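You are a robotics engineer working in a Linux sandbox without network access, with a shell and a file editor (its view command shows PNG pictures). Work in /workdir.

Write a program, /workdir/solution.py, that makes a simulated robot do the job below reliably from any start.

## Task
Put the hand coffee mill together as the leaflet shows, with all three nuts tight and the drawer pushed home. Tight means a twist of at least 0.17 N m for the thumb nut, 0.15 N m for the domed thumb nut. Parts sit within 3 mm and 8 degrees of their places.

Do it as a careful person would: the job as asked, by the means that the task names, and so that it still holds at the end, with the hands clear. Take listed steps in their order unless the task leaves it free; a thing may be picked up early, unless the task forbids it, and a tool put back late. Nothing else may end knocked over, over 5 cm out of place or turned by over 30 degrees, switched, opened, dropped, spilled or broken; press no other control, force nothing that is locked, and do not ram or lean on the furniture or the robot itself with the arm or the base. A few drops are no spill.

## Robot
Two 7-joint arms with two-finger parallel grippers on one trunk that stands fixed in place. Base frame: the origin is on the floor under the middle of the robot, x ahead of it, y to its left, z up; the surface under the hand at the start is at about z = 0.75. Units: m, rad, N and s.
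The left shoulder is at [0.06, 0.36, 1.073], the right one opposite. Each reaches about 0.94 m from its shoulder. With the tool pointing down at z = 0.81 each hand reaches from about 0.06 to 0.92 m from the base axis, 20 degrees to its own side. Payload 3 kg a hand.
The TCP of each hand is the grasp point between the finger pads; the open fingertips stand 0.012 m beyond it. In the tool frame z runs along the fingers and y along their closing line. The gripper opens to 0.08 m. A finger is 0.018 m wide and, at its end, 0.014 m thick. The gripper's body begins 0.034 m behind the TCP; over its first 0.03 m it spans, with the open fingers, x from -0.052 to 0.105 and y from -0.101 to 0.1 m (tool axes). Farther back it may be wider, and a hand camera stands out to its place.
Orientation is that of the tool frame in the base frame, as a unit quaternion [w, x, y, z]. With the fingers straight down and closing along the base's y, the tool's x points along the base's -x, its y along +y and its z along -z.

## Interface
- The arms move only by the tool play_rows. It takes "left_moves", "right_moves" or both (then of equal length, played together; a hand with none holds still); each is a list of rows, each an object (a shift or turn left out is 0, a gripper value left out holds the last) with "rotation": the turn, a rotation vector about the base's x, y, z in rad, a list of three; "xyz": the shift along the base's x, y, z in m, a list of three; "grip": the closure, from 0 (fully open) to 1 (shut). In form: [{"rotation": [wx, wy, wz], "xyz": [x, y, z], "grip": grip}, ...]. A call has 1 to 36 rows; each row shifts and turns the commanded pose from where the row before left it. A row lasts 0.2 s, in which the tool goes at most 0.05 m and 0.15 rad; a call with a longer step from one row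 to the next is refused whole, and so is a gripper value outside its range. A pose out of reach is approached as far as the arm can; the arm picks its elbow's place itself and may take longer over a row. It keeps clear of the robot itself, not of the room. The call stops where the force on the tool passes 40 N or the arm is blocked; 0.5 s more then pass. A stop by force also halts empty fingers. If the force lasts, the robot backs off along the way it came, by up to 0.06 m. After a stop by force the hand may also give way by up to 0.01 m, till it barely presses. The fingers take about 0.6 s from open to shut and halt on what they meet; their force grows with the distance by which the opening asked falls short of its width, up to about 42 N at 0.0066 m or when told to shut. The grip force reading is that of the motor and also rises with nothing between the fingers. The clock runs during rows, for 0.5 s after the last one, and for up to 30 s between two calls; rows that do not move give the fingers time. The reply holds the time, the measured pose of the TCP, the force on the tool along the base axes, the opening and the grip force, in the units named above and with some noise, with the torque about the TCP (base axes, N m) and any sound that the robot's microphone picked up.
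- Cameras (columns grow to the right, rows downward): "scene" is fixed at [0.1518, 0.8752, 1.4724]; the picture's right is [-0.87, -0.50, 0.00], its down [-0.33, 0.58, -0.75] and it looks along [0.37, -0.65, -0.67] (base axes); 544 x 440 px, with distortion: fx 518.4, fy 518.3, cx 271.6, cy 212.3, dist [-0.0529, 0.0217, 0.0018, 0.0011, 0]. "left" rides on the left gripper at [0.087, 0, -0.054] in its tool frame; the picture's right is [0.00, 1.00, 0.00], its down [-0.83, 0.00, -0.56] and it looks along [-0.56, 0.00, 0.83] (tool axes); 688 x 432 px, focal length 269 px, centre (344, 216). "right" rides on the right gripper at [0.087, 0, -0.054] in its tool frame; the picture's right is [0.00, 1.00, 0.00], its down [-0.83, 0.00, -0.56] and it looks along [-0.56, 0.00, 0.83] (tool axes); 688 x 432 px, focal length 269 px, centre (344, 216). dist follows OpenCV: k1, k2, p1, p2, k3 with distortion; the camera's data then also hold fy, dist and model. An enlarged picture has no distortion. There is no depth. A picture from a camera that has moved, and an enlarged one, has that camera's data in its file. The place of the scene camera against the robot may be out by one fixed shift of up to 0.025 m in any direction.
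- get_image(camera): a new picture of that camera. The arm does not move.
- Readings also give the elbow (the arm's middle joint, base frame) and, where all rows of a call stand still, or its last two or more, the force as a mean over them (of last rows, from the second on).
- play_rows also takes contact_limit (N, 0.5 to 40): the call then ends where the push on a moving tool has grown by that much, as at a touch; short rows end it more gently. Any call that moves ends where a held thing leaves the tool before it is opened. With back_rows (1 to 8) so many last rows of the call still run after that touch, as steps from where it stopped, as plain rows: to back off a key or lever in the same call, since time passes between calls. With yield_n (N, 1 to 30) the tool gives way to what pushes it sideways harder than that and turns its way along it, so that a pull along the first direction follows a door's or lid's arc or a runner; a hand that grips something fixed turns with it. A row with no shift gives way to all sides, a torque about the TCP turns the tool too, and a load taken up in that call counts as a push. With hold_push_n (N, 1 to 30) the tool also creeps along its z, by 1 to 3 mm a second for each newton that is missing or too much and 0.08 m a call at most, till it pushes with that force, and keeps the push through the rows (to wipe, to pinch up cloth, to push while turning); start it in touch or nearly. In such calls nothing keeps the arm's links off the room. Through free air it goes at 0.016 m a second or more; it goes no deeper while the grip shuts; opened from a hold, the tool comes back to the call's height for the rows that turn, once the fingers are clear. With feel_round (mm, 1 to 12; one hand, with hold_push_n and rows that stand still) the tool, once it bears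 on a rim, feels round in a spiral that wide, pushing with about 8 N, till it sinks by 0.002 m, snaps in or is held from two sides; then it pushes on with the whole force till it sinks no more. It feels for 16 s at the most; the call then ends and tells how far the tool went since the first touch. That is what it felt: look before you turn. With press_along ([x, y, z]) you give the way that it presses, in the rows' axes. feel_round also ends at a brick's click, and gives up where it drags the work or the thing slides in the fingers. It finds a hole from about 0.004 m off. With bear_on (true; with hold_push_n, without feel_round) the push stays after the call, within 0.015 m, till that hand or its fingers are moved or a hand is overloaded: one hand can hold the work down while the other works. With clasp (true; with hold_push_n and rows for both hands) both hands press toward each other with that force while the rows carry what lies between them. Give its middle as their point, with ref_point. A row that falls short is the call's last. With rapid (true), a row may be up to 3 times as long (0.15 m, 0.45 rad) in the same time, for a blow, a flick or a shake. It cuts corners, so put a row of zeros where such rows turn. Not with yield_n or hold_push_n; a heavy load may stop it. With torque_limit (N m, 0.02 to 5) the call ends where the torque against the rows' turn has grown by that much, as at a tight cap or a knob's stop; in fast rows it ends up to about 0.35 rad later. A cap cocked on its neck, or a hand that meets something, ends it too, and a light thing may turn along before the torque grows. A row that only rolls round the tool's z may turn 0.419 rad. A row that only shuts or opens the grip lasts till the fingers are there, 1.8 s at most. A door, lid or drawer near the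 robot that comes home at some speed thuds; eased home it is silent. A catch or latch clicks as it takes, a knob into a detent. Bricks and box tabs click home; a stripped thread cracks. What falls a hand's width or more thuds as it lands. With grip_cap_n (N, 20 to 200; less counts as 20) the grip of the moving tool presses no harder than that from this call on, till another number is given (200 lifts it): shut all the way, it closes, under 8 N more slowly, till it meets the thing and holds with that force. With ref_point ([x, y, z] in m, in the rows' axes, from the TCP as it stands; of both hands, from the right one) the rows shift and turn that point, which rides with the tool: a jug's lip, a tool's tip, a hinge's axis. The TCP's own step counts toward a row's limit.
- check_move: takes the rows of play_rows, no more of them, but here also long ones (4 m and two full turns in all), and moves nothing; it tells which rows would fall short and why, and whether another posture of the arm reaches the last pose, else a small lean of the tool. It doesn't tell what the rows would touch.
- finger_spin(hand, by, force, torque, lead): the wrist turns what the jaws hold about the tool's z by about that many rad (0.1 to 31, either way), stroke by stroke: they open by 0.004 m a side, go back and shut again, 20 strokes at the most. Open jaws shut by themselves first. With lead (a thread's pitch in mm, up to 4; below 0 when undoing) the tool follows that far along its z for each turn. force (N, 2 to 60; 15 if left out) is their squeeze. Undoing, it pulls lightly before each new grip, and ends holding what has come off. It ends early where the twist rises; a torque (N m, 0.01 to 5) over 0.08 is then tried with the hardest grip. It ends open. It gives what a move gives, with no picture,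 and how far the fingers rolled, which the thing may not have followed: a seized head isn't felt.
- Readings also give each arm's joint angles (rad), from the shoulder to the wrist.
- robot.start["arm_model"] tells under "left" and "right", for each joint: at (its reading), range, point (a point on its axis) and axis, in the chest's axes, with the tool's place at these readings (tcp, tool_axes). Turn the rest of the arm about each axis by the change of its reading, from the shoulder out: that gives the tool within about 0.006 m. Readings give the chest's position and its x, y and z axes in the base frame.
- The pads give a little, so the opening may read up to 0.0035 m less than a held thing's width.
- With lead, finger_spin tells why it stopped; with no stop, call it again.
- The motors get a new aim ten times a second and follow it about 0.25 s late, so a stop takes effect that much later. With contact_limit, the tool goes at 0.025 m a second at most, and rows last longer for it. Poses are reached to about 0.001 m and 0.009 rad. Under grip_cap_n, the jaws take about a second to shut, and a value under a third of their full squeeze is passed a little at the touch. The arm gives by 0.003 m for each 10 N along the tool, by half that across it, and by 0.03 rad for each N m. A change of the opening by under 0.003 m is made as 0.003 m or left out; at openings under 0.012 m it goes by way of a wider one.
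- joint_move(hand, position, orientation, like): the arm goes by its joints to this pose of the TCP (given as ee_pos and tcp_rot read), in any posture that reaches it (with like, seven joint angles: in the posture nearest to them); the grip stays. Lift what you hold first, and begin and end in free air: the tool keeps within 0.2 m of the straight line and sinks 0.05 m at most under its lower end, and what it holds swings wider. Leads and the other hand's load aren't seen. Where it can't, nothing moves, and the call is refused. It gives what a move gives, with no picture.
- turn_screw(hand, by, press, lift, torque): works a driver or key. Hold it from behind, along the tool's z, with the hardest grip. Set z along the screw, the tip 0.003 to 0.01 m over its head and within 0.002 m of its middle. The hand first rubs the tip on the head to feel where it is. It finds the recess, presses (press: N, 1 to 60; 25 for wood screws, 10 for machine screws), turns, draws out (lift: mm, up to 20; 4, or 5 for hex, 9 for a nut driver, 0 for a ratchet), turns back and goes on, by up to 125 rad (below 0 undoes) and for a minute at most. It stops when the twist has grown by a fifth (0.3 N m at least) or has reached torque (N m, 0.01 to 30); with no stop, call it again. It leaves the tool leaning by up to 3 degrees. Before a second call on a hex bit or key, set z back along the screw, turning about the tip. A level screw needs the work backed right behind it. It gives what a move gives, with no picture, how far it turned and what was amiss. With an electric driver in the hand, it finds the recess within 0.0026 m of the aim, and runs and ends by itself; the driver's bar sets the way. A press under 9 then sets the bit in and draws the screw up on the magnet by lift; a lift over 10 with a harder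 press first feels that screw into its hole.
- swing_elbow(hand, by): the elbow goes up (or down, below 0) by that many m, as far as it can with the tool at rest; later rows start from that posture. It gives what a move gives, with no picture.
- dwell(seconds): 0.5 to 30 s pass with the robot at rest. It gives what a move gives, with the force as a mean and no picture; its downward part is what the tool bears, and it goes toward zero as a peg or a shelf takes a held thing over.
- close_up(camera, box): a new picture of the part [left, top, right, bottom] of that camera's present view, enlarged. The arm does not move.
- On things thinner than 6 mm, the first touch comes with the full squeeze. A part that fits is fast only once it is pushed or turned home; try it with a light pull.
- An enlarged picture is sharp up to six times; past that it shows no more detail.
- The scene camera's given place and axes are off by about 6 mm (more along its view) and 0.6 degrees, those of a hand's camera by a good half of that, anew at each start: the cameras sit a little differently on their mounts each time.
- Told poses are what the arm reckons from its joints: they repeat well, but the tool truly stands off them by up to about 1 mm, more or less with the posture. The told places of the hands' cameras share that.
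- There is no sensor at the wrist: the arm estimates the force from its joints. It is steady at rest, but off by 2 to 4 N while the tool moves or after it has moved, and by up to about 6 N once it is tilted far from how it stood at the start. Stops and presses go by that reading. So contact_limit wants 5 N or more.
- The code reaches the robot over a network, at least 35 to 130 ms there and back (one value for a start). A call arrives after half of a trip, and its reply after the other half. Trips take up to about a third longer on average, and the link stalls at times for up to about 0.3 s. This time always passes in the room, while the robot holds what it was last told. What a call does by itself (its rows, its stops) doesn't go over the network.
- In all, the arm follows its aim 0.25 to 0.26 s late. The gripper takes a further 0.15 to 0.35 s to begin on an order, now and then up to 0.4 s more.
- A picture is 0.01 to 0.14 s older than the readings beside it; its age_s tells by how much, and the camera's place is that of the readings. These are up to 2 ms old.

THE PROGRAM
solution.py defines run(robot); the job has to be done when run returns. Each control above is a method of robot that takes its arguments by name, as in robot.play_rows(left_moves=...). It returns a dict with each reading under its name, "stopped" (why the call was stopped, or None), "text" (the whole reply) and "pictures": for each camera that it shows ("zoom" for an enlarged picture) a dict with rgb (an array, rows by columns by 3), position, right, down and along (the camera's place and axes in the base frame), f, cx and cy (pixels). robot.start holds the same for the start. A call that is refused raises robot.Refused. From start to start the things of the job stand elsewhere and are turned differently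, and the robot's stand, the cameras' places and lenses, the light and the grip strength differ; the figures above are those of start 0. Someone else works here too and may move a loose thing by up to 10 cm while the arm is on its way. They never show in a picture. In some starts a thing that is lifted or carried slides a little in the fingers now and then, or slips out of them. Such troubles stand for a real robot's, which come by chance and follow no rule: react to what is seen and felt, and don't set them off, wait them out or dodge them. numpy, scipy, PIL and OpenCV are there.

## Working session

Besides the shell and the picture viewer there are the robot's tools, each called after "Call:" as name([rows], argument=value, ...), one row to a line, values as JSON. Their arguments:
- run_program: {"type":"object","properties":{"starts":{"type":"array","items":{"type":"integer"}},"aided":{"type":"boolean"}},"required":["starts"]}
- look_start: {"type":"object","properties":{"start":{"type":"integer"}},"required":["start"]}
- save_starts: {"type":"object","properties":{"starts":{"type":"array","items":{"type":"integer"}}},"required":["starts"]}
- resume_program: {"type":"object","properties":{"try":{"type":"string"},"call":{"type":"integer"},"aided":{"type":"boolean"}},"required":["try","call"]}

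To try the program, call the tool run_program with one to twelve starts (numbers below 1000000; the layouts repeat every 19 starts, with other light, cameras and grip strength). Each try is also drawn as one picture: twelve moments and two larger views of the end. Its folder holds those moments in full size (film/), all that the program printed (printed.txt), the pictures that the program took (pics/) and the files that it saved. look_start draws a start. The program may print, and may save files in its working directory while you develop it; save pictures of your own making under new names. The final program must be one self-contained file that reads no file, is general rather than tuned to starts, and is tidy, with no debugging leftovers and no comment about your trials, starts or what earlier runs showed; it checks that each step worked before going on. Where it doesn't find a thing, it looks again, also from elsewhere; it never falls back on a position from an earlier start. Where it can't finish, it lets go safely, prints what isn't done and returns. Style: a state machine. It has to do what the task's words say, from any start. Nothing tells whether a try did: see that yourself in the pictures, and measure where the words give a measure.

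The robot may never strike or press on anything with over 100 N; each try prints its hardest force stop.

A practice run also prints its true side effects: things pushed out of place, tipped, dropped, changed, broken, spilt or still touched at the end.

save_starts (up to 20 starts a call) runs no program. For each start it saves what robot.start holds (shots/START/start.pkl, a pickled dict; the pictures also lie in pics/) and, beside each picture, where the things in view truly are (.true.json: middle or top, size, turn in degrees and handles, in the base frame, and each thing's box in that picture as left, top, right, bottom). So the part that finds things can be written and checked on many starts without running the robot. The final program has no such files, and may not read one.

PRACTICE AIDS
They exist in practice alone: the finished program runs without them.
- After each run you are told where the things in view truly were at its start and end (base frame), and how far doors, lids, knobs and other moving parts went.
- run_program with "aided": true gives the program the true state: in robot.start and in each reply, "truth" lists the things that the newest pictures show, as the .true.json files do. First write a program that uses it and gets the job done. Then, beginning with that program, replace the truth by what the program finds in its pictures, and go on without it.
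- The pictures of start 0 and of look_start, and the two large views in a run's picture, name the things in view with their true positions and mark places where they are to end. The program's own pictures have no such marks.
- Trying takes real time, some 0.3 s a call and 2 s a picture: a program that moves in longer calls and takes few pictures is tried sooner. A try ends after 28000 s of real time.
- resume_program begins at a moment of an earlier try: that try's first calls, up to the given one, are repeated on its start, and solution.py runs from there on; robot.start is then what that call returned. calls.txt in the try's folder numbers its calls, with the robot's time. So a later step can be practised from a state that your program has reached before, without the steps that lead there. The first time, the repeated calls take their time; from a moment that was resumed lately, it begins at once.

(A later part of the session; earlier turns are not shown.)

```bash
cd /workdir; cat dev/f_plan.py
```

```text
# --------------------------------------------------------------------------- planning

LEANS = (0, 0.3, -0.3, 0.55, -0.5, 0.8)
HOVER = 45 * MM             # how far over a grasp the hand stops to look
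RISE = 20 * MM              # how far it rises with a part that it has taken, or from one that it has let go
SKIM = 1.2 * MM             # how near the fingertips go to what a part lies on
LEAST_ROOM, AMPLE_ROOM = 3 * MM, 15 * MM
TO_TAKE, TO_LET_GO = 13 * MM, 9 * MM        # how much wider than a part the fingers open
SCREW_OPENING = 33 * MM
DRAWER_LANE = np.array([[(-48, -220, 5), (48, -64, 60)]]) * MM
STAND_OFF = 0.1             # from how far the second hand comes in to stop the crank

# A hand's hold on a part: the tool's pose in the part's axes, and the width between the fingers.
Hold = namedtuple("Hold", "arm part grip width")
# A part's way from a hold to a goal, which is its entry on the mill or else a place on the table.
Move = namedtuple("Move", "hold goal fitting")


def lowest(shape, frame):
    return (shape.cloud @ frame[2, :3]).min() + frame[2, 3]


def grasps(part, frame, fitting):
    """The grips on a part that lies at a frame, as (cost, grip, width), the cheapest first."""
    found, floor = [], lowest(part.shape, frame) + SKIM
    for number, pinch in enumerate(part.pinches):
        if fitting and not pinch.fits:
            continue
        if pinch.closings is not None:
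            closings = [frame[:3, :3] @ closing for closing in pinch.closings]
        elif abs(frame[2, 2]) > 0.95:
            closings = [frame[:3, :3] @ level(2 * math.pi * k / ROUND) for k in range(ROUND)]
        else:
            closings = [side * unit(np.cross(frame[:3, 2], Z)) for side in (-1, 1)]
        x, y, z = carry(frame, np.array(pinch.centre) * MM)
        for closing, lean, deeper in product(closings, LEANS, (0, 4)):
            tip = z - (pinch.depth + deeper) * MM
            if abs(closing[2]) < 0.3 and not (deeper and (tip < floor - 2 * MM or frame[2, 2] > 0.95)):
                tool = stance((x, y, max(tip, floor) + tip_drop(lean)), math.atan2(-closing[0], closing[1]), lean)
                found.append(((12 * abs(lean) + 0.5 * number) * MM, inverse(frame) @ tool, pinch.width * MM))
    return sorted(found, key=lambda entry: entry[0])


def straddles(part, frame, tool, width):
    """Whether the open hand can come down over a part and close on nothing but the place meant."""
    cloud = carry(inverse(tool) @ frame, part.shape.cloud)
    return (gap_to_boxes(cloud, finger_boxes(width + 1.5 * MM), MM) > 0
            and gap_to_boxes(cloud, HULL, 4 * MM) > 2.5 * MM
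            and all(gap_to_boxes(cloud - tool[2, :3] * rise, finger_boxes(min(width + TO_TAKE, SPAN)), MM) > 0.3 * MM
                    for rise in (0, 10 * MM, 25 * MM)))


def toppled(shape, rotation, axis):
    """How a shape that is let go in this orientation comes to lie, rolling about a level axis; None if in doubt."""
    angles = np.radians(np.arange(-120, 121, 2))
    ups = np.array([rotation.T @ turn(-axis * angle) @ Z for angle in angles])
    heights = -((shape.cloud - shape.cloud.mean(0)) @ ups.T).min(0)
    ends = []
    for i in (len(angles) // 2 - 2, len(angles) // 2 + 2):
        while 0 < i < len(angles) - 1 and min(heights[i - 1], heights[i + 1]) < heights[i]:
            i += 1 if heights[i + 1] < heights[i - 1] else -1
        ends.append(angles[i])
    return turn(axis * ends[0]) @ rotation if abs(ends[0] - ends[1]) < 0.05 and abs(ends[0]) < 0.7 else None


def covered(points, cloud, margin):
    """Which points lie beside a cloud, seen from above, and not much higher than it."""
    near = cKDTree(cloud[:, :2]).query(points[:, :2], distance_upper_bound=margin)[0] < margin
    return near & (points[:, 2] < cloud[:, 2].max() + 0.06)


def longest_run(flags):
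    """The start and the length of the longest run of true flags round a circle."""
    best = (0, 0)
    for start in range(len(flags)):
        length = next((k for k in range(len(flags)) if not flags[(start + k) % len(flags)]), len(flags))
        best = max(best, (length, start))
    return best[::-1]


class Bench:
    """What is known of the table top, and the ways that the arms can take over it."""

    def __init__(self, left, right):
        self.left, self.right = self.arms = left, right
        self.parts = mill_parts()
        self.case, self.spindle, self.ring, self.hopper, *self.nuts, self.collar, self.crank, self.dome, self.drawer = \
            self.parts
        self.bottles = []
        self.fixed = np.zeros((0, 3))       # everything on the table that is no part of the mill

    def bulk(self, part, frame):
        """A cloud over a part. Under the mounted crank it reaches down, as no hand can get past it to go there."""
        cloud = carry(frame, part.shape.cloud)
        drops = (0.04, 0.08) if part is self.crank and frame[2, 3] > TABLE + 0.14 else ()
        return np.vstack([cloud, *(cloud[::3] - Z * drop for drop in drops)])

    def cloud(self, *without):
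        there = (part for part in self.parts if (part.known or part.mounted) and part not in without)
        return np.vstack([self.fixed, *(self.bulk(part, part.frame) for part in there)])

    def seen(self):
        return [part for part in self.parts + self.bottles if part.known]

    def loose(self):
        return [part for part in self.parts if part.known and not part.mounted and part is not self.case]

    def raise_skyline(self, points):
        """Takes those points of a relief for fixed things that lie on no known part."""
        for part in self.seen():
            points = points[~covered(points, part.cloud, 20 * MM)]
        bottles = (carry(bottle.frame, bottle.shape.cloud * (1.2, 1.2, 1.03)) for bottle in self.bottles)
        self.fixed = np.vstack([skyline(points), *bottles])

    def note(self, part, frame):
        """Takes note of where a part lies; what was taken for a fixed thing there is that part."""
        if part is self.case:
            self.place_case(frame)
        part.frame, part.known = frame, True
        self.fixed = self.fixed[~covered(self.fixed, part.cloud, 12 * MM)]

    def place_case(self, frame):
        for part in self.parts:
            if part.mounted:
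                part.frame = frame @ inverse(self.case.frame) @ part.frame
        self.case.frame = frame

    def entries(self, part):
        """The poses, all alike, in which a part can enter the mill."""
        first, count = self.case.frame @ part.entry, part.symmetry
        if part is self.crank:
            first, count = pose(first[:3, 3], yaw=yaw_of(self.spindle.frame)), 4
        return [first @ pose(yaw=2 * math.pi * k / count) for k in range(count)]

    def way(self, part):
        return self.case.frame[:3, :3] @ part.way

    # ---- taking and placing

    @staticmethod
    def ease(arm, tools, opening, cloud):
        """A score for the room and the reach of an arm at the first of these tool poses; None if it lacks either."""
        gap = room(tools[0], opening, cloud)
        if gap < LEAST_ROOM:
            return None
        slack = 0.6
        for tool in tools:
            joints = arm.solve(tool)
            if joints is None or arm.forearm_room(joints, cloud) < AMPLE_ROOM:
                return None
            slack = min(slack, arm.slack(joints))
        return min(gap, AMPLE_ROOM) + 10 * MM * slack

    def taking(self, hold, frame, cloud):
        tool = frame @ hold.grip
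        tried = any(apart(tool, other) < 5 * MM and np.allclose(tool, other, atol=0.2) for other in hold.part.spoilt)
        if tried or not straddles(hold.part, frame, tool, hold.width):
            return None
        return self.ease(hold.arm, [tool, shifted(tool, Z * HOVER)], min(hold.width + TO_TAKE, SPAN), cloud)

    def landing(self, hold, cloud, scores):
        """The best entry for a held part, with its score; scores keeps what was worked out before."""
        back, best = self.way(hold.part) * hold.part.gates[0] * MM, (None, None)
        for entry in self.entries(hold.part):
            tool = entry @ hold.grip
            key = (hold.arm.side, *np.round(tool[:3] * [30, 30, 30, 1000]).astype(int).flat)
            if key not in scores:
                tools = [tool, shifted(tool, back), shifted(tool, back + Z * 0.03)]
                lane = all(room(shifted(tool, way), hold.width, cloud) > LEAST_ROOM for way in (back, Z * RISE))
                scores[key] = self.ease(hold.arm, tools, hold.width + TO_LET_GO, cloud) if lane else None
            if scores[key] is not None and (best[0] is None or scores[key] > best[0]):
                best = scores[key], entry
        return best

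    def direct(self, arm, part, frame, scores, any_will_do=False):
        """The best move that takes a part from a frame straight onto the mill, if there is one."""
        cloud, best = self.cloud(part), (-math.inf, None)
        for cost, grip, width in grasps(part, frame, True):
            if 2 * (AMPLE_ROOM + 6 * MM) - cost <= best[0] or (any_will_do and best[1]):
                break
            hold = Hold(arm, part, grip, width)
            there, entry = self.landing(hold, cloud, scores)
            here = None if there is None else self.taking(hold, frame, cloud)
            if here is not None:
                swing = abs(wrap(heading_of(entry @ grip) - heading_of(frame @ grip)))
                best = max(best, (here + there - cost - 0.3 * MM * swing, Move(hold, entry, True)), key=lambda e: e[0])
        return best[1]

    def free_spots(self, near, cloud):
        """A few places on the table, well apart, with much room about them and not far from a point."""
        grid = np.array(list(product(np.arange(0.38, 0.72, 0.02), np.arange(-0.1, 0.66, 0.02))))
        gaps = cKDTree(cloud[:, :2]).query(grid)[0]
        spots = []
        for i in np.argsort(0.12 * np.linalg.norm(grid - near[:2], axis=1) - np.minimum(gaps, 0.16)):
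            if len(spots) < 4 and all(np.linalg.norm(grid[i] - spot) > 0.09 for spot in spots):
                spots.append(grid[i])
        return spots

    @staticmethod
    def lay_down(hold):
        """The lean at which a held part is best put on the table, and how it then comes to lie at heading 0."""
        shape, up, best = hold.part.shape, hold.grip[2, :3], (math.inf, None, None)
        for lean in (math.atan2(up[0], -up[2]), *np.arange(-0.45, 0.96, 0.07)):
            tool = stance((0, 0, 0), 0, lean)
            frame = tool @ inverse(hold.grip)
            floor = lowest(shape, frame)
            clear = carry(tool, HULL_CORNERS)[:, 2].min() - floor > 4 * MM and -tip_drop(lean) - floor > -1.5 * MM
            lying = toppled(shape, frame[:3, :3], Y) if clear and abs(lean) < 1.1 else None
            if lying is not None:
                tilt = math.acos(np.clip(abs(lying[2, 2]) if hold.part.reversible else lying[2, 2], -1, 1))
                cost = tilt + 0.4 * np.linalg.norm(turn_between(frame, lying))
                best = min(best, (cost, lean, lying), key=lambda entry: entry[0])
        return best

    def set_downs(self, hold, spots, cloud, heading):
        """Places on the table for a held part, as (its pose when let go, its pose at rest)."""
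        _, lean, lying = self.lay_down(hold)
        shape = hold.part.shape
        for spot, swing in product(spots if lean is not None else (), sorted(np.arange(-6, 6) * math.pi / 6, key=abs)):
            poses = []
            for frame in (stance((0, 0, 0), 0, lean) @ inverse(hold.grip), pose(rotation=lying)):
                frame = pose(yaw=heading + swing) @ frame
                poses.append(shifted(frame, [*spot - hold.part.middle(frame)[:2], TABLE - lowest(shape, frame)]))
            tool = poses[0] @ hold.grip
            if (gap_to_boxes(carry(inverse(poses[0]), cloud), shape.bounds[None]) > AMPLE_ROOM
                    and self.ease(hold.arm, [tool, shifted(tool, Z * HOVER)], hold.width + TO_LET_GO, cloud)):
                yield poses

    def staged(self, arm, part, frame, scores):
        """A move that puts a part on the table more upright, or else where it can be taken straight to the mill."""
        cloud, options = self.cloud(part), []
        for cost, grip, width in grasps(part, frame, False):
            hold = Hold(arm, part, grip, width)
            ease = self.taking(hold, frame, cloud)
            if ease is not None:
                options.append((cost - ease + 0.05 * self.lay_down(hold)[0], hold))
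        spots = self.free_spots(part.middle(frame), cloud)
        for _, hold in sorted(options, key=lambda entry: entry[0])[:6]:
            for goal, lying in islice(self.set_downs(hold, spots, cloud, heading_of(frame @ hold.grip)), 16):
                if (tilt_of(lying) < tilt_of(frame) - 0.5
                        or any(self.direct(other, part, lying, scores, True) for other in self.arms)):
                    return Move(hold, goal, False)
        return None

    def aside(self, arm, part):
        """A move that takes a loose part to a free place."""
        cloud = self.cloud(part)
        spots = self.free_spots(part.middle(), self.cloud())
        for _, grip, width in grasps(part, part.frame, False):
            hold = Hold(arm, part, grip, width)
            if self.taking(hold, part.frame, cloud):
                for goal, _ in self.set_downs(hold, spots, cloud, heading_of(part.frame @ grip)):
                    return Move(hold, goal, False)
        return None

    def built(self, part):
        """A cloud over the fixed things and over the mill as it will stand when a part's turn comes."""
        frame, earlier = self.case.frame, self.parts[1:self.parts.index(part)]
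        near = self.fixed[np.linalg.norm(self.fixed - frame[:3, 3], axis=1) < 0.7]
        places = [(one, frame @ one.entry) for one in earlier]
        if part is self.dome:
            places += [(self.crank, frame @ self.crank.entry @ pose(yaw=k * math.pi / 4)) for k in range(1, 8)]
        return np.vstack([near, self.case.cloud, *(self.bulk(*place) for place in places)])

    def barred(self, part):
        """Whether the growing mill will keep both hands from a part where it lies."""
        def free(cloud):
            return any(self.taking(Hold(arm, part, grip, width), part.frame, cloud) for arm in self.arms
                       for _, grip, width in grasps(part, part.frame, False))

        return apart(part.frame, self.case.frame) < 0.3 and not free(self.built(part)) and free(self.fixed)

    def moves(self, part):
        """Moves that bring a part nearer to its place, the better kinds first; None for a kind that has none."""
        loose, scores = [other for other in self.loose() if other is not part], {}
        if part in (self.spindle, self.hopper):
            for other, arm in product(filter(self.barred, loose), self.arms):
                yield self.aside(arm, other)
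        for kind, arm in product((self.direct, self.staged), self.arms):
            yield kind(arm, part, part.frame, scores)
        for other in sorted(loose, key=lambda other: np.linalg.norm(other.middle() - part.middle())):
            if min(np.linalg.norm(other.middle() - one.middle()) for one in (part, self.case)) < 0.2:
                yield self.aside(self.left, other)

    # ---- screwing and pushing

    @staticmethod
    def screw_tool(part, position, heading):
        pinch = part.pinches[0]
        return stance(position + Z * ((pinch.centre[2] - pinch.depth) * MM + tip_drop(0)), heading)

    def window(self, part, cloud, need=6 * MM):
        """The heading at which a stroke on a nut begins, and how far it can go from there."""
        home = carry(self.case.frame @ part.entry, -Z * part.rest_of_way * MM)
        step, flags = 2 * math.pi / 42, []
        for k in range(42):
            tool = self.screw_tool(part, home, -k * step)
            joints = self.left.solve(tool) if room(tool, SCREW_OPENING, cloud) > need else None
            flags.append(joints is not None and self.left.forearm_room(joints, cloud) > 0.7 * need)
        start, length = longest_run(flags)
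        sweep = min((length - 1) * step, 1.8)
        return -(start + (length - 1) / 2) * step + sweep / 2, sweep

    def brake(self, cloud, avoid=None):
        """A pose in which the right hand's shut fingers stand in the way of the crank's knob, and the domed nut's
        window beside that hand."""
        centre = carry(self.case.frame, Z * 0.168)
        towards = self.right.bearing(centre) + math.pi
        for aside, lean in product((0, 0.3, -0.3, 0.6, -0.6, 0.9, -0.9, 1.2), (-1.0, -1.2, -0.8)):
            side = towards + aside
            tool = stance(centre + 0.085 * level(side) + Z * tip_drop(lean), side + math.pi, lean)
            clear = avoid is None or abs(wrap(side - avoid)) > 0.5
            if clear and self.ease(self.right, [tool, tool @ pose(-Z * STAND_OFF)], 0, cloud):
                other = self.right.cloud(tool, self.right.solve(tool), 0)
                other = other[other[:, 2] > centre[2] + 0.02]
                start, sweep = self.window(self.dome, np.vstack([cloud, other]), 22 * MM)
                if sweep > 0.85:
                    return tool, side, start, sweep
        return None

    def pusher(self, cloud):
        """An arm, and the pose in which its shut fingers touch the knob of the drawer when that is home."""
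        knob = self.case.frame @ self.drawer.entry @ seat(0, self.drawer.rest_of_way - 26.8, 19.5)
        back = self.way(self.drawer) * (self.drawer.rest_of_way + 12) * MM
        for arm, lean in product((self.left, self.right), (-0.45, 0.85)):
            tool = stance((0, 0, 0), -math.copysign(math.pi / 2, lean), lean)
            tool = knob @ shifted(tool, -carry(tool, (math.copysign(9.3, lean) * MM, 0, 12 * MM)))
            tools = [tool, shifted(tool, back), shifted(tool, back + Z * HOVER)]
            if self.ease(arm, tools, 0, cloud) and room(tools[1], 0, cloud) > LEAST_ROOM:
                return arm, tool
        return None

    # ---- the case's place

    def can_land(self, part):
        """Whether some hold on the upright part would bring it onto the mill when its turn comes."""
        cloud, upright, scores = self.built(part), pose(Z * TABLE), {}
        return any(self.landing(Hold(arm, part, grip, width), cloud, scores)[0] for arm in self.arms
                   for _, grip, width in grasps(part, upright, True) if straddles(part, upright, upright @ grip, width))

    def workable(self, frame):
        """Whether every later step has room and is within reach with the case at this frame."""
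        if gap_to_boxes(carry(inverse(frame), self.fixed), DRAWER_LANE) < 8 * MM:
            return False
        before, self.case.frame = self.case.frame, frame
        answer = (all(self.window(nut, self.built(nut))[1] > 0.85 for nut in self.nuts)
                  and self.pusher(self.built(self.drawer)) and self.brake(self.built(self.crank))
                  and all(self.can_land(part) for part in (self.drawer, self.ring, self.hopper))
                  and not any(self.barred(part) for part in self.loose()))
        self.case.frame = before
        return bool(answer)

    def relocation(self):
        """The least move that brings the bare case to a workable place."""
        case, cloud = self.case, self.cloud(self.case)
        holds = [Hold(self.left, case, grip, width) for _, grip, width in grasps(case, case.frame, False)]
        holds = list(islice((hold for hold in holds if self.taking(hold, case.frame, cloud)), 8))
        others, outline = cKDTree(cloud[:, :2]), case.shape.cloud[case.shape.cloud[:, 2] == 0][::3]
        steps = np.arange(-0.33, 0.34, 0.03)
        options = product(steps, steps, np.radians(np.arange(-180, 180, 15)))
        for dx, dy, swing in sorted(options, key=lambda option: math.hypot(*option[:2]) + 0.06 * abs(option[2])):
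            goal = pose(case.frame[:3, 3] + (dx, dy, 0), yaw=yaw_of(case.frame) + swing)
            if (goal[0, 3] < 0.38 or not 0 < goal[1, 3] < 0.5
                    or others.query(carry(goal, outline)[:, :2], distance_upper_bound=0.03)[0].min() < 0.022):
                continue
            if self.workable(goal) and all(self.workable(shifted(goal, 0.008 * way)) for way in (X, Y, -Y)):
                for hold in holds:
                    tool = goal @ hold.grip
                    if self.ease(self.left, [tool, shifted(tool, Z * HOVER)], hold.width + TO_LET_GO, cloud):
                        return Move(hold, goal, False)
        return None

    # ---- ways through the air

    def viewpoints(self, arm, target, radius, heading, leans):
        """Tool poses near a heading whose camera has the ball of this radius round a target in plain sight."""
        cloud = self.cloud()
        around = cloud[np.linalg.norm(cloud - target, axis=1) > radius + 0.02]
        for aside, lean in product(sorted(np.arange(-8, 8) * math.pi / 8, key=abs), leans):
            tool = stance((0, 0, 0), heading + aside, lean)
            tool = shifted(tool, target - carry(tool @ CAMERA, Z * (0.15 + 1.2 * radius)))
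            if (gap_to_rod(around, target, (tool @ CAMERA)[:3, 3], 0.01) > 0
                    and room(tool, SPAN, cloud, 1) > 22 * MM and self.ease(arm, [tool], SPAN, cloud)):
                yield tool

    @staticmethod
    def path(start, goal, swing, opening, cloud, hold):
        """Poses that lead a hand over everything to a goal; a load is kept low."""
        def clear(tool):
            if room(tool, opening, cloud, 1) < (AMPLE_ROOM if hold else 22 * MM):
                return False
            if hold is None:
                return tool[2, 3] > TABLE + 0.035
            frame, shape = tool @ inverse(hold.grip), hold.part.shape
            return (lowest(shape, frame) > TABLE + 12 * MM
                    and gap_to_boxes(carry(inverse(frame), cloud), shape.bounds[None]) > 12 * MM)

        poses = [start, *between(start, goal, swing, 0.03)]
        heights = [min(start[2, 3], goal[2, 3]) if hold else tool[2, 3] for tool in poses]
        for i, tool in enumerate(poses):
            while heights[i] < TABLE + 0.5 and not clear(shifted(tool, Z * (heights[i] - tool[2, 3]))):
                heights[i] += 0.008
        heights = np.array([max(heights[max(i - 1, 0):i + 2]) for i in range(len(poses))])
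        heights[[0, -1]] = np.maximum(heights[[0, -1]], (start[2, 3], goal[2, 3]))
        heights = np.minimum(np.maximum.accumulate(heights), np.maximum.accumulate(heights[::-1])[::-1])
        way = [start]
        for tool in (*(shifted(tool, Z * (z - tool[2, 3])) for tool, z in zip(poses, heights)), goal):
            if not np.allclose(tool, way[-1], atol=1e-5):
                way += between(way[-1], tool, stride=0.045 if len(way) > 1 else 0.02)
        return way[1:]

    def route(self, arm, goal, opening, cloud, hold):
        """A path that the arm can follow in a good posture, turning either way round; None if there is none."""
        short = wrap(heading_of(goal) - heading_of(arm.tool))
        for swing in (short, short - math.copysign(2 * math.pi, short)):
            if arm.track(between(arm.tool, goal, swing)):
                way = self.path(arm.tool, goal, swing, opening, cloud, hold)
                track = arm.track(way)
                if (track and arm.droop(track[-1]) < 0.7 and abs(track[-1][2]) < 1.1
                        and all(arm.forearm_room(joints, cloud) > 0 for joints in track[::2])):
                    return way
        return None
```

```bash
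cd /workdir; cat dev/c_parts.py; ls runs | tail -30
```

```text
# --------------------------------------------------------------------------- the mill's parts

LID = 87                    # height of the case's top, mm
SQUARE = 100.7              # height of the middle of the square on the spindle, mm
PITCH = 1 * MM              # of all three threads
STUD = 58.1                 # the studs stand this far out along both axes, mm


def cap(radius, foot, top, steps=6):
    """The corners of a rounded top."""
    angles = np.linspace(0, math.pi / 2, steps)[:-1]
    return [(radius * math.cos(a), foot + (top - foot) * math.sin(a)) for a in angles] + [(0, top)]


def case_shape():
    """The drawer's opening faces -y."""
    shape = Shape(2.0).box((-73.9, 73.9), (-73.9, 73.9), (75.4, LID)).circle(24.4, (0, 0, LID))
    shape.box((-73.5, 73.5), (-73.5, 73.5), (0, 12), edges=False)
    shape.box((-64, 64), (-64, 64), (12, 75.4), edges=False)
    for side in (-1, 1):
        shape.line(*[(side * x, y, LID) for x, y in ((24.5, 6.3), (33.6, 6.3), (33.6, -6.3), (24.5, -6.3))])
        shape.lathe([(2.9, LID), (2.9, 103.5), (2, 105.2), (0, 105.2)], (side * STUD, side * STUD, 0), soft=(1,))
    shape.cloud = shape.cloud[np.linalg.norm(shape.cloud[:, :2], axis=1) > 24.4 * MM]
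    return shape


def opening_shape():
    """The rim of the drawer's opening in the case."""
    shape = Shape(1.5).line((-41.2, -64.2, 13), (-41.2, -64.2, 51.5), (41.2, -64.2, 51.5), (41.2, -64.2, 13))
    return shape.box((-64, 64), (-64, 64), (12, 75.4), edges=False)


THREADED_TIP = [(2.85, 105.2), (2.85, 115.7), (1.9, 117.3), (0, 117.3)]


def spindle_shape():
    shape = Shape(0.7).lathe([(0, 0), (4, 0), (4, 13.2), (16.6, 13.2), (7.7, 37.2), (4.92, 37.2), (4.92, 96.2),
                              (0, 96.2)])
    shape.box((-3.25, 3.25), (-3.25, 3.25), (96.2, 105.2), edges=False)
    return shape.lathe(THREADED_TIP, soft=(1,))


def square_shape():
    """The spindle's upper end, about the middle of its square."""
    shape = Shape(0.3).box((-3.25, 3.25), (-3.25, 3.25), (-4.5, 4.5))
    shape.lathe([(4.92, -12), (4.92, -4.5), (0, -4.5)])
    return shape.lathe(THREADED_TIP, (0, 0, -SQUARE), soft=(1,))


def ring_shape():
    shape = Shape(1.0).lathe([(15, 0), (22.5, 0), (23.5, 1), (23.5, 30), (22.5, 31), (18.45, 31), (12.9, 18), (15, 0)],
                             soft=(6,))
    for side in (-1, 1):
        shape.box((side * 22.8, side * 32.5), (-5, 5), (16, 20))
    return shape


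def hopper_shape():
    shape = Shape(1.2).lathe([(24.4, 0), (34.1, 0), (34.1, 3.9), (27.6, 3.9), (27.6, 9.2), (41.3, 39.9), (38.05, 39.9),
                              (24.4, 8.4), (24.4, 0)], soft=(4, 7))
    shape.lathe([(5.4, 27), (11, 27), (11, 52.9), (10, 53.9), (5.4, 53.9), (5.4, 27)])
    for side in (-1, 1):
        shape.box((side * 32, side * 93), (-11, 11), (0, 3.5)).circle(4, (side * 82.2, 0, 3.5))
    return shape


def nut_shape():
    return Shape(0.6).lathe([(3.3, 0), (6.7, 0), (6.7, 8), (12.53, 8), (12.53, 17), (11.5, 18), (3.3, 18), (3.3, 0)])


def collar_shape():
    return Shape(0.7).lathe([(6.1, 0), (15, 0), (16, 1), (16, 7), (15, 8), (6.1, 8), (5.55, 4), (6.1, 0)], soft=(6,))


def crank_shape():
    """The hub lies at the origin, the knob along +x."""
    shape = Shape(0.8).lathe([(0, 0), (10.45, 0), (10.45, 9.4), (9.85, 10), (0, 10)])
    shape.line(*[(3.7 * x, 3.7 * y, 10) for x, y in ((1, 1), (-1, 1), (-1, -1), (1, -1), (1, 1))])
    shape.box((8.5, 91.9), (-5.6, 5.6), (4, 7.8))
    knob = [(0, 0), (5, 0), (5, 4), (6, 7.8), (6, 16.5), (9.8, 17.5), (12.85, 20.5)] + cap(12.85, 31.6, 38)
    return shape.lathe(knob, (85, 0, 0), soft=range(4, 12))


def dome_shape():
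    return Shape(0.6).lathe([(0, 0), (12.53, 0), (12.53, 13.2)] + cap(12.2, 13.2, 19.5, 7), soft=range(4, 9))


def drawer_shape():
    """The origin lies at the foot of the front's inner face, and the knob points along -y."""
    shape = Shape(2.0).box((-44.7, 44.7), (-7.6, 0), (0, 42)).box((-40, 40), (111.4, 116.2), (0, 36))
    shape.box((-35.2, 35.2), (0, 111.4), (0, 5))
    for side in (-1, 1):
        shape.box((side * 40, side * 35.2), (0, 111.4), (0, 36))
    knob = [(3.9, 0), (3.9, 7.5), (8.7, 10.4), (8.7, 17.7), (6.7, 19.2), (0, 19.2)]
    return shape.lathe(knob, (0, -7.6, 21), turn(X * math.pi / 2), soft=(2, 3))


def bottle_shape():
    """A square syrup bottle, which is no part of the mill."""
    return Shape(2.0).box((-24, 24), (-24, 24), (5, 105)).lathe([(14, 105), (14, 133), (10, 133)])


ROUND = 24                  # the symmetry of a part that looks alike all round
ACROSS, ALONG = (Y, -Y), (X, -X)

# Where the fingers may close on a part: the middle between them and the closing lines (None for any line across
# its z), in its axes; the width; how far the fingertips go past the middle; whether the part can be fitted so.
Pinch = namedtuple("Pinch", "centre closings width depth fits", defaults=(True,))


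def seat(x, y, z, yaw=0.0):
    return pose(np.array([x, y, z]) * MM, yaw=yaw)


@dataclass(eq=False)
class Part:
    """A part of the mill: what it looks like, how it is held and fitted, and what is known of it."""

    name: str
    shape: Shape
    symmetry: int                   # how many turns about its z look alike
    tint: tuple                     # see View.tint
    pinches: list
    entry: np.ndarray = None        # where the hand lets go of it, in the case's axes
    gates: tuple = ()               # how far before the entry the hand stops to take aim, mm
    way: tuple = (0, 0, 1)          # from the entry back along the way that it comes
    rest_of_way: float = 0          # how far it is then screwed or pushed on, mm
    reversible: bool = False
    frame: np.ndarray = None        # its pose when last seen
    known: bool = False
    mounted: bool = False
    done: bool = False
    spoilt: tuple = ()              # tool poses at which taking it has failed

    @cached_property
    def rests(self):
        ups = [up for up in stable_ups(self.shape, self.symmetry) if not (self.reversible and up[2] < -0.9)]
        return [Rest(self.shape, up, self.symmetry) for up in ups]

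    @property
    def cloud(self):
        return carry(self.frame, self.shape.cloud)

    def corners(self, margin=6 * MM):
        return carry(self.frame, list(product(*(self.shape.bounds + [[-margin], [margin]]).T)))

    def middle(self, frame=None):
        return carry(self.frame if frame is None else frame, self.shape.bounds.mean(0))


def mill_parts():
    """The parts in the order of the leaflet."""
    plate = [Pinch(48.3 * side * axis + 82 * Z, (axis, -axis), 51.3, 5) for axis in (Y, X) for side in (-1, 1)]
    walls = [Pinch((37.6 * side, y, 29), ALONG, 4.8, 7, y < 20) for y in (18, 56, 96) for side in (-1, 1)]
    nuts = [Part(f"{which} thumb nut", nut_shape(), ROUND, (0.15, -0.56), [Pinch((0, 0, 13), None, 25, 6.5)],
                 seat(side * STUD, side * STUD, 98), (11,), rest_of_way=7)
            for which, side in (("first", 1), ("second", -1))]
    return [
        Part("case", case_shape(), 2, (0.35, -0.2), plate),
        Part("spindle", spindle_shape(), ROUND, (0.08, -0.06), [Pinch((0, 0, 82), None, 9.8, 6)],
             seat(0, 0, 54), (56, 17)),
        Part("ring burr", ring_shape(), 2, (0.04, 0.0),
             [Pinch((0, 0, 26), None, 47, 4.5), Pinch((0, 0, 14), None, 47, 5, False)], seat(0, 0, 67), (111, 24)),
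        Part("hopper", hopper_shape(), 2, (0.44, -1.1),
             [Pinch((0, 0, 48.5), None, 22, 6), Pinch((0, 0, 51), None, 22, 4, False),
              Pinch((0, 0, 2), ACROSS, 68.2, 4, False)], seat(0, 0, LID, math.pi / 4), (91, 60, 21)),
        *nuts,
        Part("collar", collar_shape(), ROUND, (0.77, -0.13), [Pinch((0, 0, 4), None, 32, 2.8)],
             seat(0, 0, 141), (34,), reversible=True),
        Part("crank", crank_shape(), 1, (0.07, 0.06),
             [Pinch((24, 0, 5.9), (Y,), 11.2, 4.7), Pinch((45, 0, 5.9), ACROSS, 11.2, 4.7, False),
              Pinch((85, 0, 27), None, 25.7, 6, False), Pinch((45, 0, 5.9), (Z, -Z), 3.8, 4, False)],
             seat(0, 0, 150), (25, 12)),
        Part("domed nut", dome_shape(), ROUND, (0.03, 0.03), [Pinch((0, 0, 6.6), None, 25, 5.2)],
             seat(0, 0, 165), (11,), rest_of_way=5),
        Part("drawer", drawer_shape(), 1, (0.33, -0.27), [*walls, Pinch((0, 113.8, 29), ACROSS, 4.8, 7, False)],
             seat(0, -111, 13.5), (78,), (0, -1, 0), 46.8),
    ]
015_start20
015_start21
015_start22
015_start23
016_start24
016_start25
016_start26
016_start27
016_start28
016_start29
016_start30
016_start31
017_start32
017_start33
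017_start34
017_start35
017_start36
017_start37
017_start38
018_start39
019_start39
019_start40
019_start41
019_start42
020_start39
020_start40
020_start41
020_start42
020_start43
020_start44
```

```bash
cd /workdir; grep -n "TIGHTEN" runs/020_start39/log.txt | head -3; awk '/TIGHTEN/{f=1} f{print; n++} n>70{exit}' runs/020_start39/log.txt | cut -c1-190
```

```text
113: 234.7 c177 TIGHTEN first thumb nut
199: 989.9 c464 TIGHTEN first thumb nut
269:1573.0 c706 TIGHTEN first thumb nut
 234.7 c177 TIGHTEN first thumb nut
 238.9 c179    fit d039 sight_case case met 0.82 d [-0.1 -0.   0.2] [-0.  -0.1  0.1] [704.0 236.0 750.2] y-173.4 t0.1
 238.9 c180    fit d040 sight first met 0.80 d [-0.1 -0.1  0.1] [-0.1  0.  -0. ] rel [58.2 58.2 97.7] y173.4 t0.1
 241.4 c182    feel short 0.5 F [0.5, 1.0, 1.0] side [-0.2  0.4  0.5]
 253.4 c187    fit d041 sight_case case met 0.78 d [ 0.6 -0.3  0.4] [-0.  -0.1  0.1] [704.7 235.8 750.4] y-173.3 t0.1
 253.4 c188    fit d042 sight first met 0.83 d [ 0.  -0.2 -0.7] [-0.2  0.  -0. ] rel [58.1 58.3 97.0] y173.3 t0.3
 265.1 c193    fit d043 sight_case case met 0.78 d [0.5 0.2 0.6] [-0.  -0.1  0.4] [705.1 235.9 750.6] y-172.9 t0.1
 265.1 c194    fit d044 sight first met 0.82 d [-0.  -0.3 -0.9] [-0.1 -0.  -0. ] rel [58.2 58.4 96.1] y172.9 t0.2
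 278.2 c199    fit d045 sight_case case met 0.74 d [ 0.4 -0.2  0.2] [ 0.  -0.2  0.3] [705.6 235.8 750.2] y-172.6 t0.2
 278.2 c200    fit d046 sight first met 0.81 d [-0.2 -0.3 -0.6] [-0.1 -0.  -0. ] rel [58.3 58.4 95.5] y172.6 t0.2
 290.9 c205    fit d047 sight_case case met 0.72 d [ 0.2 -0.7  0.3] [ 0.  -0.1  0.2] [705.8 235.1 750.3] y-172.3 t0.1
 290.9 c206    fit d048 sight first met 0.82 d [ 0.2 -0.1 -0.4] [-0.3  0.1  0. ] rel [58.0 58.2 95.1] y172.3 t0.4
 302.6 c211    fit d049 sight_case case met 0.75 d [ 0.8  0.1 -0. ] [ 0.  -0.1  0.3] [706.6 235.2 750.0] y-172.0 t0.1
 302.6 c212    fit d050 sight first met 0.82 d [-0.  -0.2 -0.7] [-0.2  0.   0. ] rel [58.1 58.3 94.4] y172.0 t0.3
 314.5 c217    fit d051 sight_case case met 0.73 d [-0.5 -0.5  0.4] [-0.  -0.1  0.4] [706.0 234.7 750.4] y-171.7 t0.1
 314.5 c218    fit d052 sight first met 0.82 d [ 0.2 -0.1 -0.9] [-0.3  0.1  0. ] rel [57.9 58.3 93.5] y171.7 t0.3
 327.6 c223    fit d053 sight_case case met 0.72 d [0.4 0.3 0.4] [-0.  -0.1  0.2] [706.4 235.0 750.4] y-171.4 t0.1
 327.6 c224    fit d054 sight first met 0.82 d [-0.  -0.2 -0.9] [-0.2  0.   0. ] rel [58.2 58.2 92.6] y171.4 t0.2
 333.2 c229    fit d055 sight_case case met 0.73 d [0.8 0.1 0. ] [ 0.  -0.2 -0.1] [707.2 235.1 750.0] y-171.5 t0.2
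 333.2 c230    fit d056 sight first met 0.81 d [-0.1 -0.3 -0.1] [-0.1 -0.1 -0. ] rel [58.3 58.4 92.5] y171.5 t0.2
 343.4 c234    call finger_spin 7.4s None 1.1 q [0.52, 0.52, -0.22, 1.92, 0.16, 0.71, 0.6]
 355.6 c239    call finger_spin 7.5s None 1.1 q [0.44, 0.52, -0.14, 1.91, 0.1, 0.72, 0.64]
 367.7 c244    call finger_spin 7.4s None 1.1 q [0.4, 0.52, -0.09, 1.92, 0.07, 0.71, 0.67]
 379.8 c249    call finger_spin 7.4s None 1.1 q [0.39, 0.52, -0.09, 1.92, 0.07, 0.71, 0.67]
 393.2 c254    call finger_spin 8.7s None 1.1 q [0.39, 0.52, -0.08, 1.92, 0.06, 0.71, 0.67]
 395.5 c256    fit d057 sight_case case met 0.72 d [-0.3 -0.4  0.6] [-0.  -0.1  0.5] [707.0 234.6 750.6] y-171.0 t0.1
 395.5 c257    fit d058 sight first met 0.81 d [-0.2 -0.1 -1.1] [-0.2 -0.1 -0. ] rel [58.3 58.1 91.4] y171.0 t0.2
 413.7 c261    call finger_spin 15.6s None 1.1 q [0.38, 0.52, -0.08, 1.91, 0.06, 0.71, 0.69]
 433.6 c266    call finger_spin 15.3s None 1.1 q [0.38, 0.52, -0.07, 1.92, 0.05, 0.7, 0.7]
 454.2 c271    call finger_spin 15.8s None 1.1 q [0.37, 0.52, -0.06, 1.92, 0.05, 0.71, 0.69]
 474.0 c276    call finger_spin 15.0s None 1.1 q [0.37, 0.52, -0.06, 1.91, 0.05, 0.71, 0.69]
 493.6 c281    call finger_spin 15.0s None 1.1 q [0.36, 0.52, -0.05, 1.92, 0.05, 0.7, 0.68]
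 495.9 c283    fit d059 sight_case case met 0.75 d [ 0.9 -0.3  0.3] [-0.  -0.1  0.2] [707.9 234.3 750.3] y-170.7 t0.1
 495.9 c284    fit d060 sight first met 0.81 d [ 0.  -0.2  0.1] [-0.1  0.1  0. ] rel [58.1 58.3 91.5] y170.7 t0.2
 514.1 c288    call finger_spin 15.6s None 1.1 q [0.37, 0.52, -0.06, 1.91, 0.04, 0.71, 0.7]
 526.2 c291    call finger_spin 9.0s None 1.1 q [0.36, 0.52, -0.05, 1.91, 0.03, 0.7, 0.68]
 539.5 c296    call finger_spin 8.7s None 1.1 q [0.35, 0.52, -0.05, 1.91, 0.04, 0.71, 0.69]
 552.8 c301    call finger_spin 8.6s None 1.1 q [0.35, 0.52, -0.04, 1.91, 0.03, 0.71, 0.69]
 573.9 c306    call finger_spin 16.4s None 1.1 q [0.35, 0.52, -0.04, 1.91, 0.03, 0.7, 0.7]
 576.3 c308    fit d061 sight_case case met 0.75 d [ 0.6 -0.4  0.3] [-0.  -0.1  0.3] [708.5 233.9 750.3] y-170.5 t0.1
 576.3 c309    fit d062 sight first met 0.82 d [ 0.  -0.1  0.1] [-0.1  0.  -0. ] rel [58.1 58.2 91.6] y170.5 t0.2
 587.9 c313    call finger_spin 9.0s None 1.1 q [0.35, 0.53, -0.04, 1.91, 0.03, 0.7, 0.69]
 601.2 c318    call finger_spin 8.6s None 1.1 q [0.34, 0.53, -0.04, 1.9, 0.03, 0.71, 0.69]
 621.8 c323    call finger_spin 15.9s None 1.1 q [0.35, 0.52, -0.04, 1.91, 0.02, 0.7, 0.72]
 642.0 c328    call finger_spin 15.6s None 1.1 q [0.35, 0.53, -0.04, 1.91, 0.03, 0.7, 0.72]
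 655.1 c333    call finger_spin 8.6s None 1.1 q [0.34, 0.52, -0.03, 1.91, 0.02, 0.71, 0.7]
 657.5 c335    fit d063 sight_case case met 0.77 d [ 0.1 -0.2  0.4] [-0.  -0.1  0.2] [708.7 233.7 750.4] y-170.3 t0.1
 657.5 c336    fit d064 sight first met 0.81 d [ 0.1 -0.   0. ] [-0.2  0.   0. ] rel [58.0 58.2 91.6] y170.3 t0.2
 668.7 c340    call finger_spin 8.7s None 1.1 q [0.34, 0.53, -0.03, 1.9, 0.02, 0.72, 0.69]
 679.8 c342    call finger_spin 8.7s None 1.1 q [0.34, 0.53, -0.03, 1.91, 0.02, 0.7, 0.7]
 693.1 c347    call finger_spin 8.7s None 1.1 q [0.34, 0.53, -0.03, 1.9, 0.02, 0.71, 0.69]
 706.4 c352    call finger_spin 8.7s None 1.1 q [0.34, 0.53, -0.03, 1.91, 0.02, 0.71, 0.7]
 719.7 c357    call finger_spin 8.7s None 1.1 q [0.34, 0.53, -0.03, 1.9, 0.02, 0.72, 0.69]
 722.1 c359    fit d065 sight_case case met 0.78 d [ 0.5 -0.4  0.3] [-0.  -0.1  0.2] [709.2 233.3 750.3] y-170.1 t0.1
 722.1 c360    fit d066 sight first met 0.81 d [0.1 0.  0. ] [-0.2  0.1  0. ] rel [58.0 58.1 91.6] y170.1 t0.3
 733.3 c364    call finger_spin 8.7s None 1.1 q [0.34, 0.52, -0.03, 1.91, 0.02, 0.7, 0.7]
 747.0 c369    call finger_spin 8.9s None 1.1 q [0.33, 0.53, -0.02, 1.9, 0.03, 0.71, 0.68]
 758.9 c372    call finger_spin 8.7s None 1.1 q [0.34, 0.53, -0.03, 1.9, 0.02, 0.7, 0.7]
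 772.2 c377    call finger_spin 8.7s None 1.1 q [0.34, 0.53, -0.02, 1.9, 0.02, 0.72, 0.7]
 785.8 c382    call finger_spin 9.0s None 1.1 q [0.34, 0.53, -0.03, 1.9, 0.02, 0.71, 0.7]
 788.2 c384    fit d067 sight_case case met 0.76 d [ 0.6 -0.1  0.4] [-0.  -0.1  0.3] [709.8 233.2 750.4] y-169.9 t0.1
 788.2 c385    fit d068 sight first met 0.80 d [-0.  -0.1 -0.2] [-0.1  0.  -0. ] rel [58.2 58.2 91.5] y169.9 t0.2
 799.4 c389    call finger_spin 8.7s None 1.1 q [0.34, 0.53, -0.02, 1.9, 0.02, 0.71, 0.7]
 813.0 c394    call finger_spin 8.9s None 1.1 q [0.34, 0.53, -0.02, 1.9, 0.02, 0.71, 0.7]
 826.4 c399    call finger_spin 8.7s None 1.1 q [0.34, 0.53, -0.03, 1.9, 0.01, 0.71, 0.7]
 839.7 c404    call finger_spin 8.7s None 1.1 q [0.34, 0.53, -0.03, 1.89, 0.01, 0.72, 0.7]
 853.4 c409    call finger_spin 8.9s None 1.1 q [0.33, 0.53, -0.02, 1.9, 0.02, 0.72, 0.7]
 855.8 c411    fit d069 sight_case case met 0.79 d [0.2 0.3 0.5] [-0.  -0.1  0.4] [709.9 233.5 750.5] y-169.5 t0.1
 855.8 c412    fit d070 sight first met 0.82 d [ 0.1 -0.1  0.1] [-0.1  0.1  0. ] rel [58.1 58.2 91.6] y169.5 t0.2
 867.3 c416    call finger_spin 8.9s None 1.1 q [0.33, 0.53, -0.02, 1.89, 0.02, 0.72, 0.7]
 880.6 c421    call finger_spin 8.6s None 1.1 q [0.33, 0.53, -0.02, 1.89, 0.02, 0.71, 0.7]
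```

```bash
cd /workdir; for s in 40 41 42 43 44; do echo == $s; awk '/TIGHTEN/{f=1} f&&/finger_spin|over_nut|fit/{print; n++} n>36{exit}' runs/020_start$s/log.txt | grep -v "sight_case" | sed -e 's/ q \[.*//' -e 's/d \[.*rel//' | cut -c1-120 | head -30; done
```

```text
== 40
 773.0 c650    fit d164 sight first met 0.78  [58.2 58.1 97.8] y170.4 t0.2
 787.1 c658    fit d166 sight first met 0.82  [57.9 58.1 97.1] y170.7 t0.3
 800.0 c664    fit d168 sight first met 0.80  [58.1 58.2 96.4] y170.9 t0.3
 811.8 c670    fit d170 sight first met 0.81  [57.9 58.2 95.9] y171.0 t0.3
 824.0 c676    fit d172 sight first met 0.81  [58.1 58.2 95.5] y171.3 t0.3
 836.9 c682    fit d174 sight first met 0.80  [58.0 58.2 95.0] y171.4 t0.3
 849.4 c688    fit d176 sight first met 0.81  [58.0 58.1 94.3] y171.5 t0.4
 862.1 c694    fit d178 sight first met 0.82  [58.3 58.1 93.6] y171.5 t0.3
 874.4 c700    fit d180 sight first met 0.82  [57.9 58.1 93.0] y171.9 t0.3
 886.9 c706    fit d182 sight first met 0.80  [58.3 58.2 92.5] y171.9 t0.3
 893.1 c712    fit d184 sight first met 0.81  [58.1 58.2 92.4] y172.0 t0.3
 903.3 c716    call finger_spin 7.5s None 1.1
 915.6 c721    call finger_spin 7.5s None 1.1
 927.9 c726    call finger_spin 7.4s None 1.1
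 940.5 c731    call finger_spin 7.8s None 1.1
 954.1 c736    call finger_spin 8.8s None 1.1
 956.5 c739    fit d186 sight first met 0.80  [58.2 58.2 91.6] y172.2 t0.3
 976.3 c743    call finger_spin 17.2s None 1.1
 996.1 c748    call finger_spin 15.0s None 1.1
1009.6 c753    call finger_spin 8.7s None 1.1
1030.2 c758    call finger_spin 15.9s None 1.1
1050.6 c763    call finger_spin 15.6s None 1.1
1053.0 c766    fit d188 sight first met 0.81  [58.0 58.1 91.5] y172.6 t0.3
1064.3 c770    call finger_spin 8.7s None 1.1
== 41
 310.3 c220    fit d049 sight first met 0.78  [58.6 58.0 97.8] y144.0 t0.1
 324.7 c228    fit d051 sight first met 0.82  [58.2 58.2 97.0] y143.9 t0.2
 337.0 c234    fit d053 sight first met 0.80  [58.3 58.2 96.3] y144.0 t0.2
 349.3 c240    fit d055 sight first met 0.81  [58.2 58.2 95.5] y144.0 t0.2
 361.5 c246    fit d057 sight first met 0.81  [58.1 58.2 95.0] y144.3 t0.2
 374.2 c252    fit d059 sight first met 0.81  [58.2 58.2 94.4] y144.3 t0.2
 386.4 c258    fit d061 sight first met 0.81  [58.2 58.3 93.6] y144.4 t0.1
 398.9 c264    fit d063 sight first met 0.80  [58.1 58.4 92.7] y144.5 t0.1
 407.8 c270    fit d065 sight first met 0.80  [58.1 58.3 92.3] y144.5 t0.0
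 417.8 c274    call finger_spin 7.5s None 1.1
 430.2 c279    call finger_spin 7.8s None 1.1
 441.1 c282    call finger_spin 7.8s None 1.1
 453.6 c287    call finger_spin 7.8s None 1.1
 466.1 c292    call finger_spin 7.8s None 1.1
 468.5 c295    fit d067 sight first met 0.80  [58.3 58.2 91.9] y144.2 t0.2
 478.7 c299    call finger_spin 7.8s None 1.1
 491.5 c304    call finger_spin 8.1s None 1.1
 505.1 c309    call finger_spin 9.0s None 1.1
 518.4 c314    call finger_spin 8.7s None 1.1
 532.1 c319    call finger_spin 9.0s None 1.1
 534.5 c322    fit d069 sight first met 0.80  [58.1 58.3 91.2] y144.4 t0.1
 545.4 c326    call finger_spin 8.4s None 1.1
 559.0 c331    call finger_spin 9.0s None 1.1
 571.1 c334    call finger_spin 9.0s None 1.1
 584.8 c339    call finger_spin 9.0s None 1.1
 598.5 c344    call finger_spin 9.0s None 1.1
== 42
 363.4 c254    fit d050 sight first met 0.77  [57.9 58.4 97.3] y10.2 t0.2
 379.3 c262    fit d052 sight first met 0.83  [58.1 58.3 96.7] y9.8 t0.2
 393.0 c268    fit d054 sight first met 0.81  [57.7 58.5 95.8] y9.7 t0.2
 406.6 c274    fit d056 sight first met 0.80  [58.1 58.3 95.1] y9.1 t0.1
 420.3 c280    fit d058 sight first met 0.78  [58.1 58.6 93.6] y8.9 t0.2
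 433.9 c286    fit d060 sight first met 0.76  [58.1 58.6 92.6] y8.5 t0.3
 440.8 c292    fit d062 sight first met 0.75  [58.0 58.6 91.6] y8.3 t0.3
 451.0 c296    call finger_spin 7.5s None 1.1
 463.5 c301    call finger_spin 7.8s None 1.1
 476.1 c306    call finger_spin 7.8s None 1.1
 489.0 c311    call finger_spin 8.1s None 1.1
 502.3 c316    call finger_spin 8.4s None 1.1
 504.7 c319    fit d064 sight first met 0.80  [58.0 58.4 91.8] y7.8 t0.1
 515.6 c323    call finger_spin 8.1s None 1.1
 528.2 c328    call finger_spin 7.8s None 1.1
 541.1 c333    call finger_spin 8.1s None 1.1
 562.7 c338    call finger_spin 16.8s None 1.1
 576.8 c343    call finger_spin 9.0s None 1.1
 579.2 c346    fit d066 sight first met 0.81  [57.9 58.5 91.4] y7.7 t0.1
 591.8 c350    call finger_spin 9.9s None 1.1
 605.6 c355    call finger_spin 9.0s None 1.1
 627.0 c360    call finger_spin 16.6s None 1.1
 648.6 c365    call finger_spin 16.8s None 1.1
 677.5 c370    call finger_spin 24.1s the twist at the wrist rose to the torque asked for 1.012
 679.9 c373    fit d068 sight first met 0.81  [58.0 58.5 91.2] y7.2 t0.1
 698.6 c377    call finger_spin 15.9s None 1.1
 720.2 c382    call finger_spin 17.0s None 1.1
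== 43
 246.7 c183    fit d040 sight first met 0.81  [58.2 58.2 97.8] y178.1 t0.1
 262.4 c191    fit d042 sight first met 0.76  [58.0 58.6 96.5] y178.6 t0.2
 275.2 c197    fit d044 sight first met 0.79  [58.0 58.6 95.8] y179.0 t0.2
 287.4 c203    fit d046 sight first met 0.80  [58.0 58.6 95.2] y179.5 t0.1
 300.1 c209    fit d048 sight first met 0.79  [58.2 58.5 94.2] y179.8 t0.1
 312.4 c215    fit d050 sight first met 0.79  [58.0 58.6 93.7] y179.7 t0.1
 324.7 c221    fit d052 sight first met 0.80  [58.0 58.5 93.0] y179.8 t0.1
 334.1 c227    fit d054 sight first met 0.80  [58.1 58.5 92.6] y179.7 t0.1
 340.2 c233    fit d056 sight first met 0.75  [57.9 58.7 92.2] y179.7 t0.3
 350.3 c237    call finger_spin 7.5s None 1.1
 362.6 c242    call finger_spin 7.5s None 1.1
 374.9 c247    call finger_spin 7.5s None 1.1
 387.4 c252    call finger_spin 7.8s None 1.1
 400.0 c257    call finger_spin 7.8s None 1.1
 402.4 c260    fit d058 sight first met 0.78  [58.0 58.5 91.3] y179.6 t0.2
 412.6 c264    call finger_spin 7.5s None 1.1
 425.8 c269    call finger_spin 8.4s None 1.1
 439.2 c274    call finger_spin 8.7s None 1.1
 452.4 c279    call finger_spin 8.4s None 1.1
 465.2 c284    call finger_spin 8.0s None 1.1
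 467.6 c287    fit d060 sight first met 0.81  [58.1 58.5 91.2] y179.7 t0.2
 479.3 c291    call finger_spin 9.0s None 1.1
 492.2 c296    call finger_spin 8.1s None 1.1
 505.0 c301    call finger_spin 8.1s None 1.1
 518.5 c306    call finger_spin 8.7s None 1.1
 532.1 c311    call finger_spin 8.7s None 1.1
== 44
 378.6 c313    fit d078 sight first met 0.81  [58.4 58.1 98.0] y170.2 t0.2
 391.2 c320    fit d080 sight first met 0.81  [57.8 58.5 97.5] y170.2 t0.3
 402.1 c326    fit d082 sight first met 0.80  [58.4 58.3 97.1] y170.0 t0.2
 414.1 c332    fit d084 sight first met 0.78  [58.4 58.5 95.9] y169.8 t0.2
 426.4 c338    fit d086 sight first met 0.81  [58.2 58.3 95.3] y169.7 t0.3
 438.4 c344    fit d088 sight first met 0.80  [58.2 58.4 94.6] y169.6 t0.3
 450.4 c350    fit d090 sight first met 0.81  [58.3 58.4 94.0] y169.4 t0.3
 461.9 c356    fit d092 sight first met 0.80  [58.3 58.4 93.2] y169.3 t0.3
 474.5 c362    fit d094 sight first met 0.82  [58.2 58.3 92.6] y169.1 t0.3
 480.2 c368    fit d096 sight first met 0.82  [58.3 58.3 92.4] y169.0 t0.3
 490.2 c372    call finger_spin 7.5s None 1.1
 502.0 c377    call finger_spin 7.2s None 1.1
 515.3 c382    call finger_spin 8.7s None 1.1
 528.7 c387    call finger_spin 8.7s None 1.1
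 541.9 c392    call finger_spin 8.6s None 1.1
 544.3 c395    fit d098 sight first met 0.81  [58.2 58.4 91.9] y169.0 t0.2
 554.9 c399    call finger_spin 8.1s None 1.1
 567.6 c404    call finger_spin 8.1s None 1.1
 581.0 c409    call finger_spin 8.7s None 1.1
 592.0 c411    call finger_spin 8.6s None 1.1
 604.8 c416    call finger_spin 8.1s None 1.1
 607.1 c419    fit d100 sight first met 0.80  [58.4 58.3 91.8] y168.9 t0.2
 617.8 c423    call finger_spin 8.1s None 1.1
 630.5 c428    call finger_spin 8.1s None 1.1
 650.9 c433    call finger_spin 15.8s None 1.1
```

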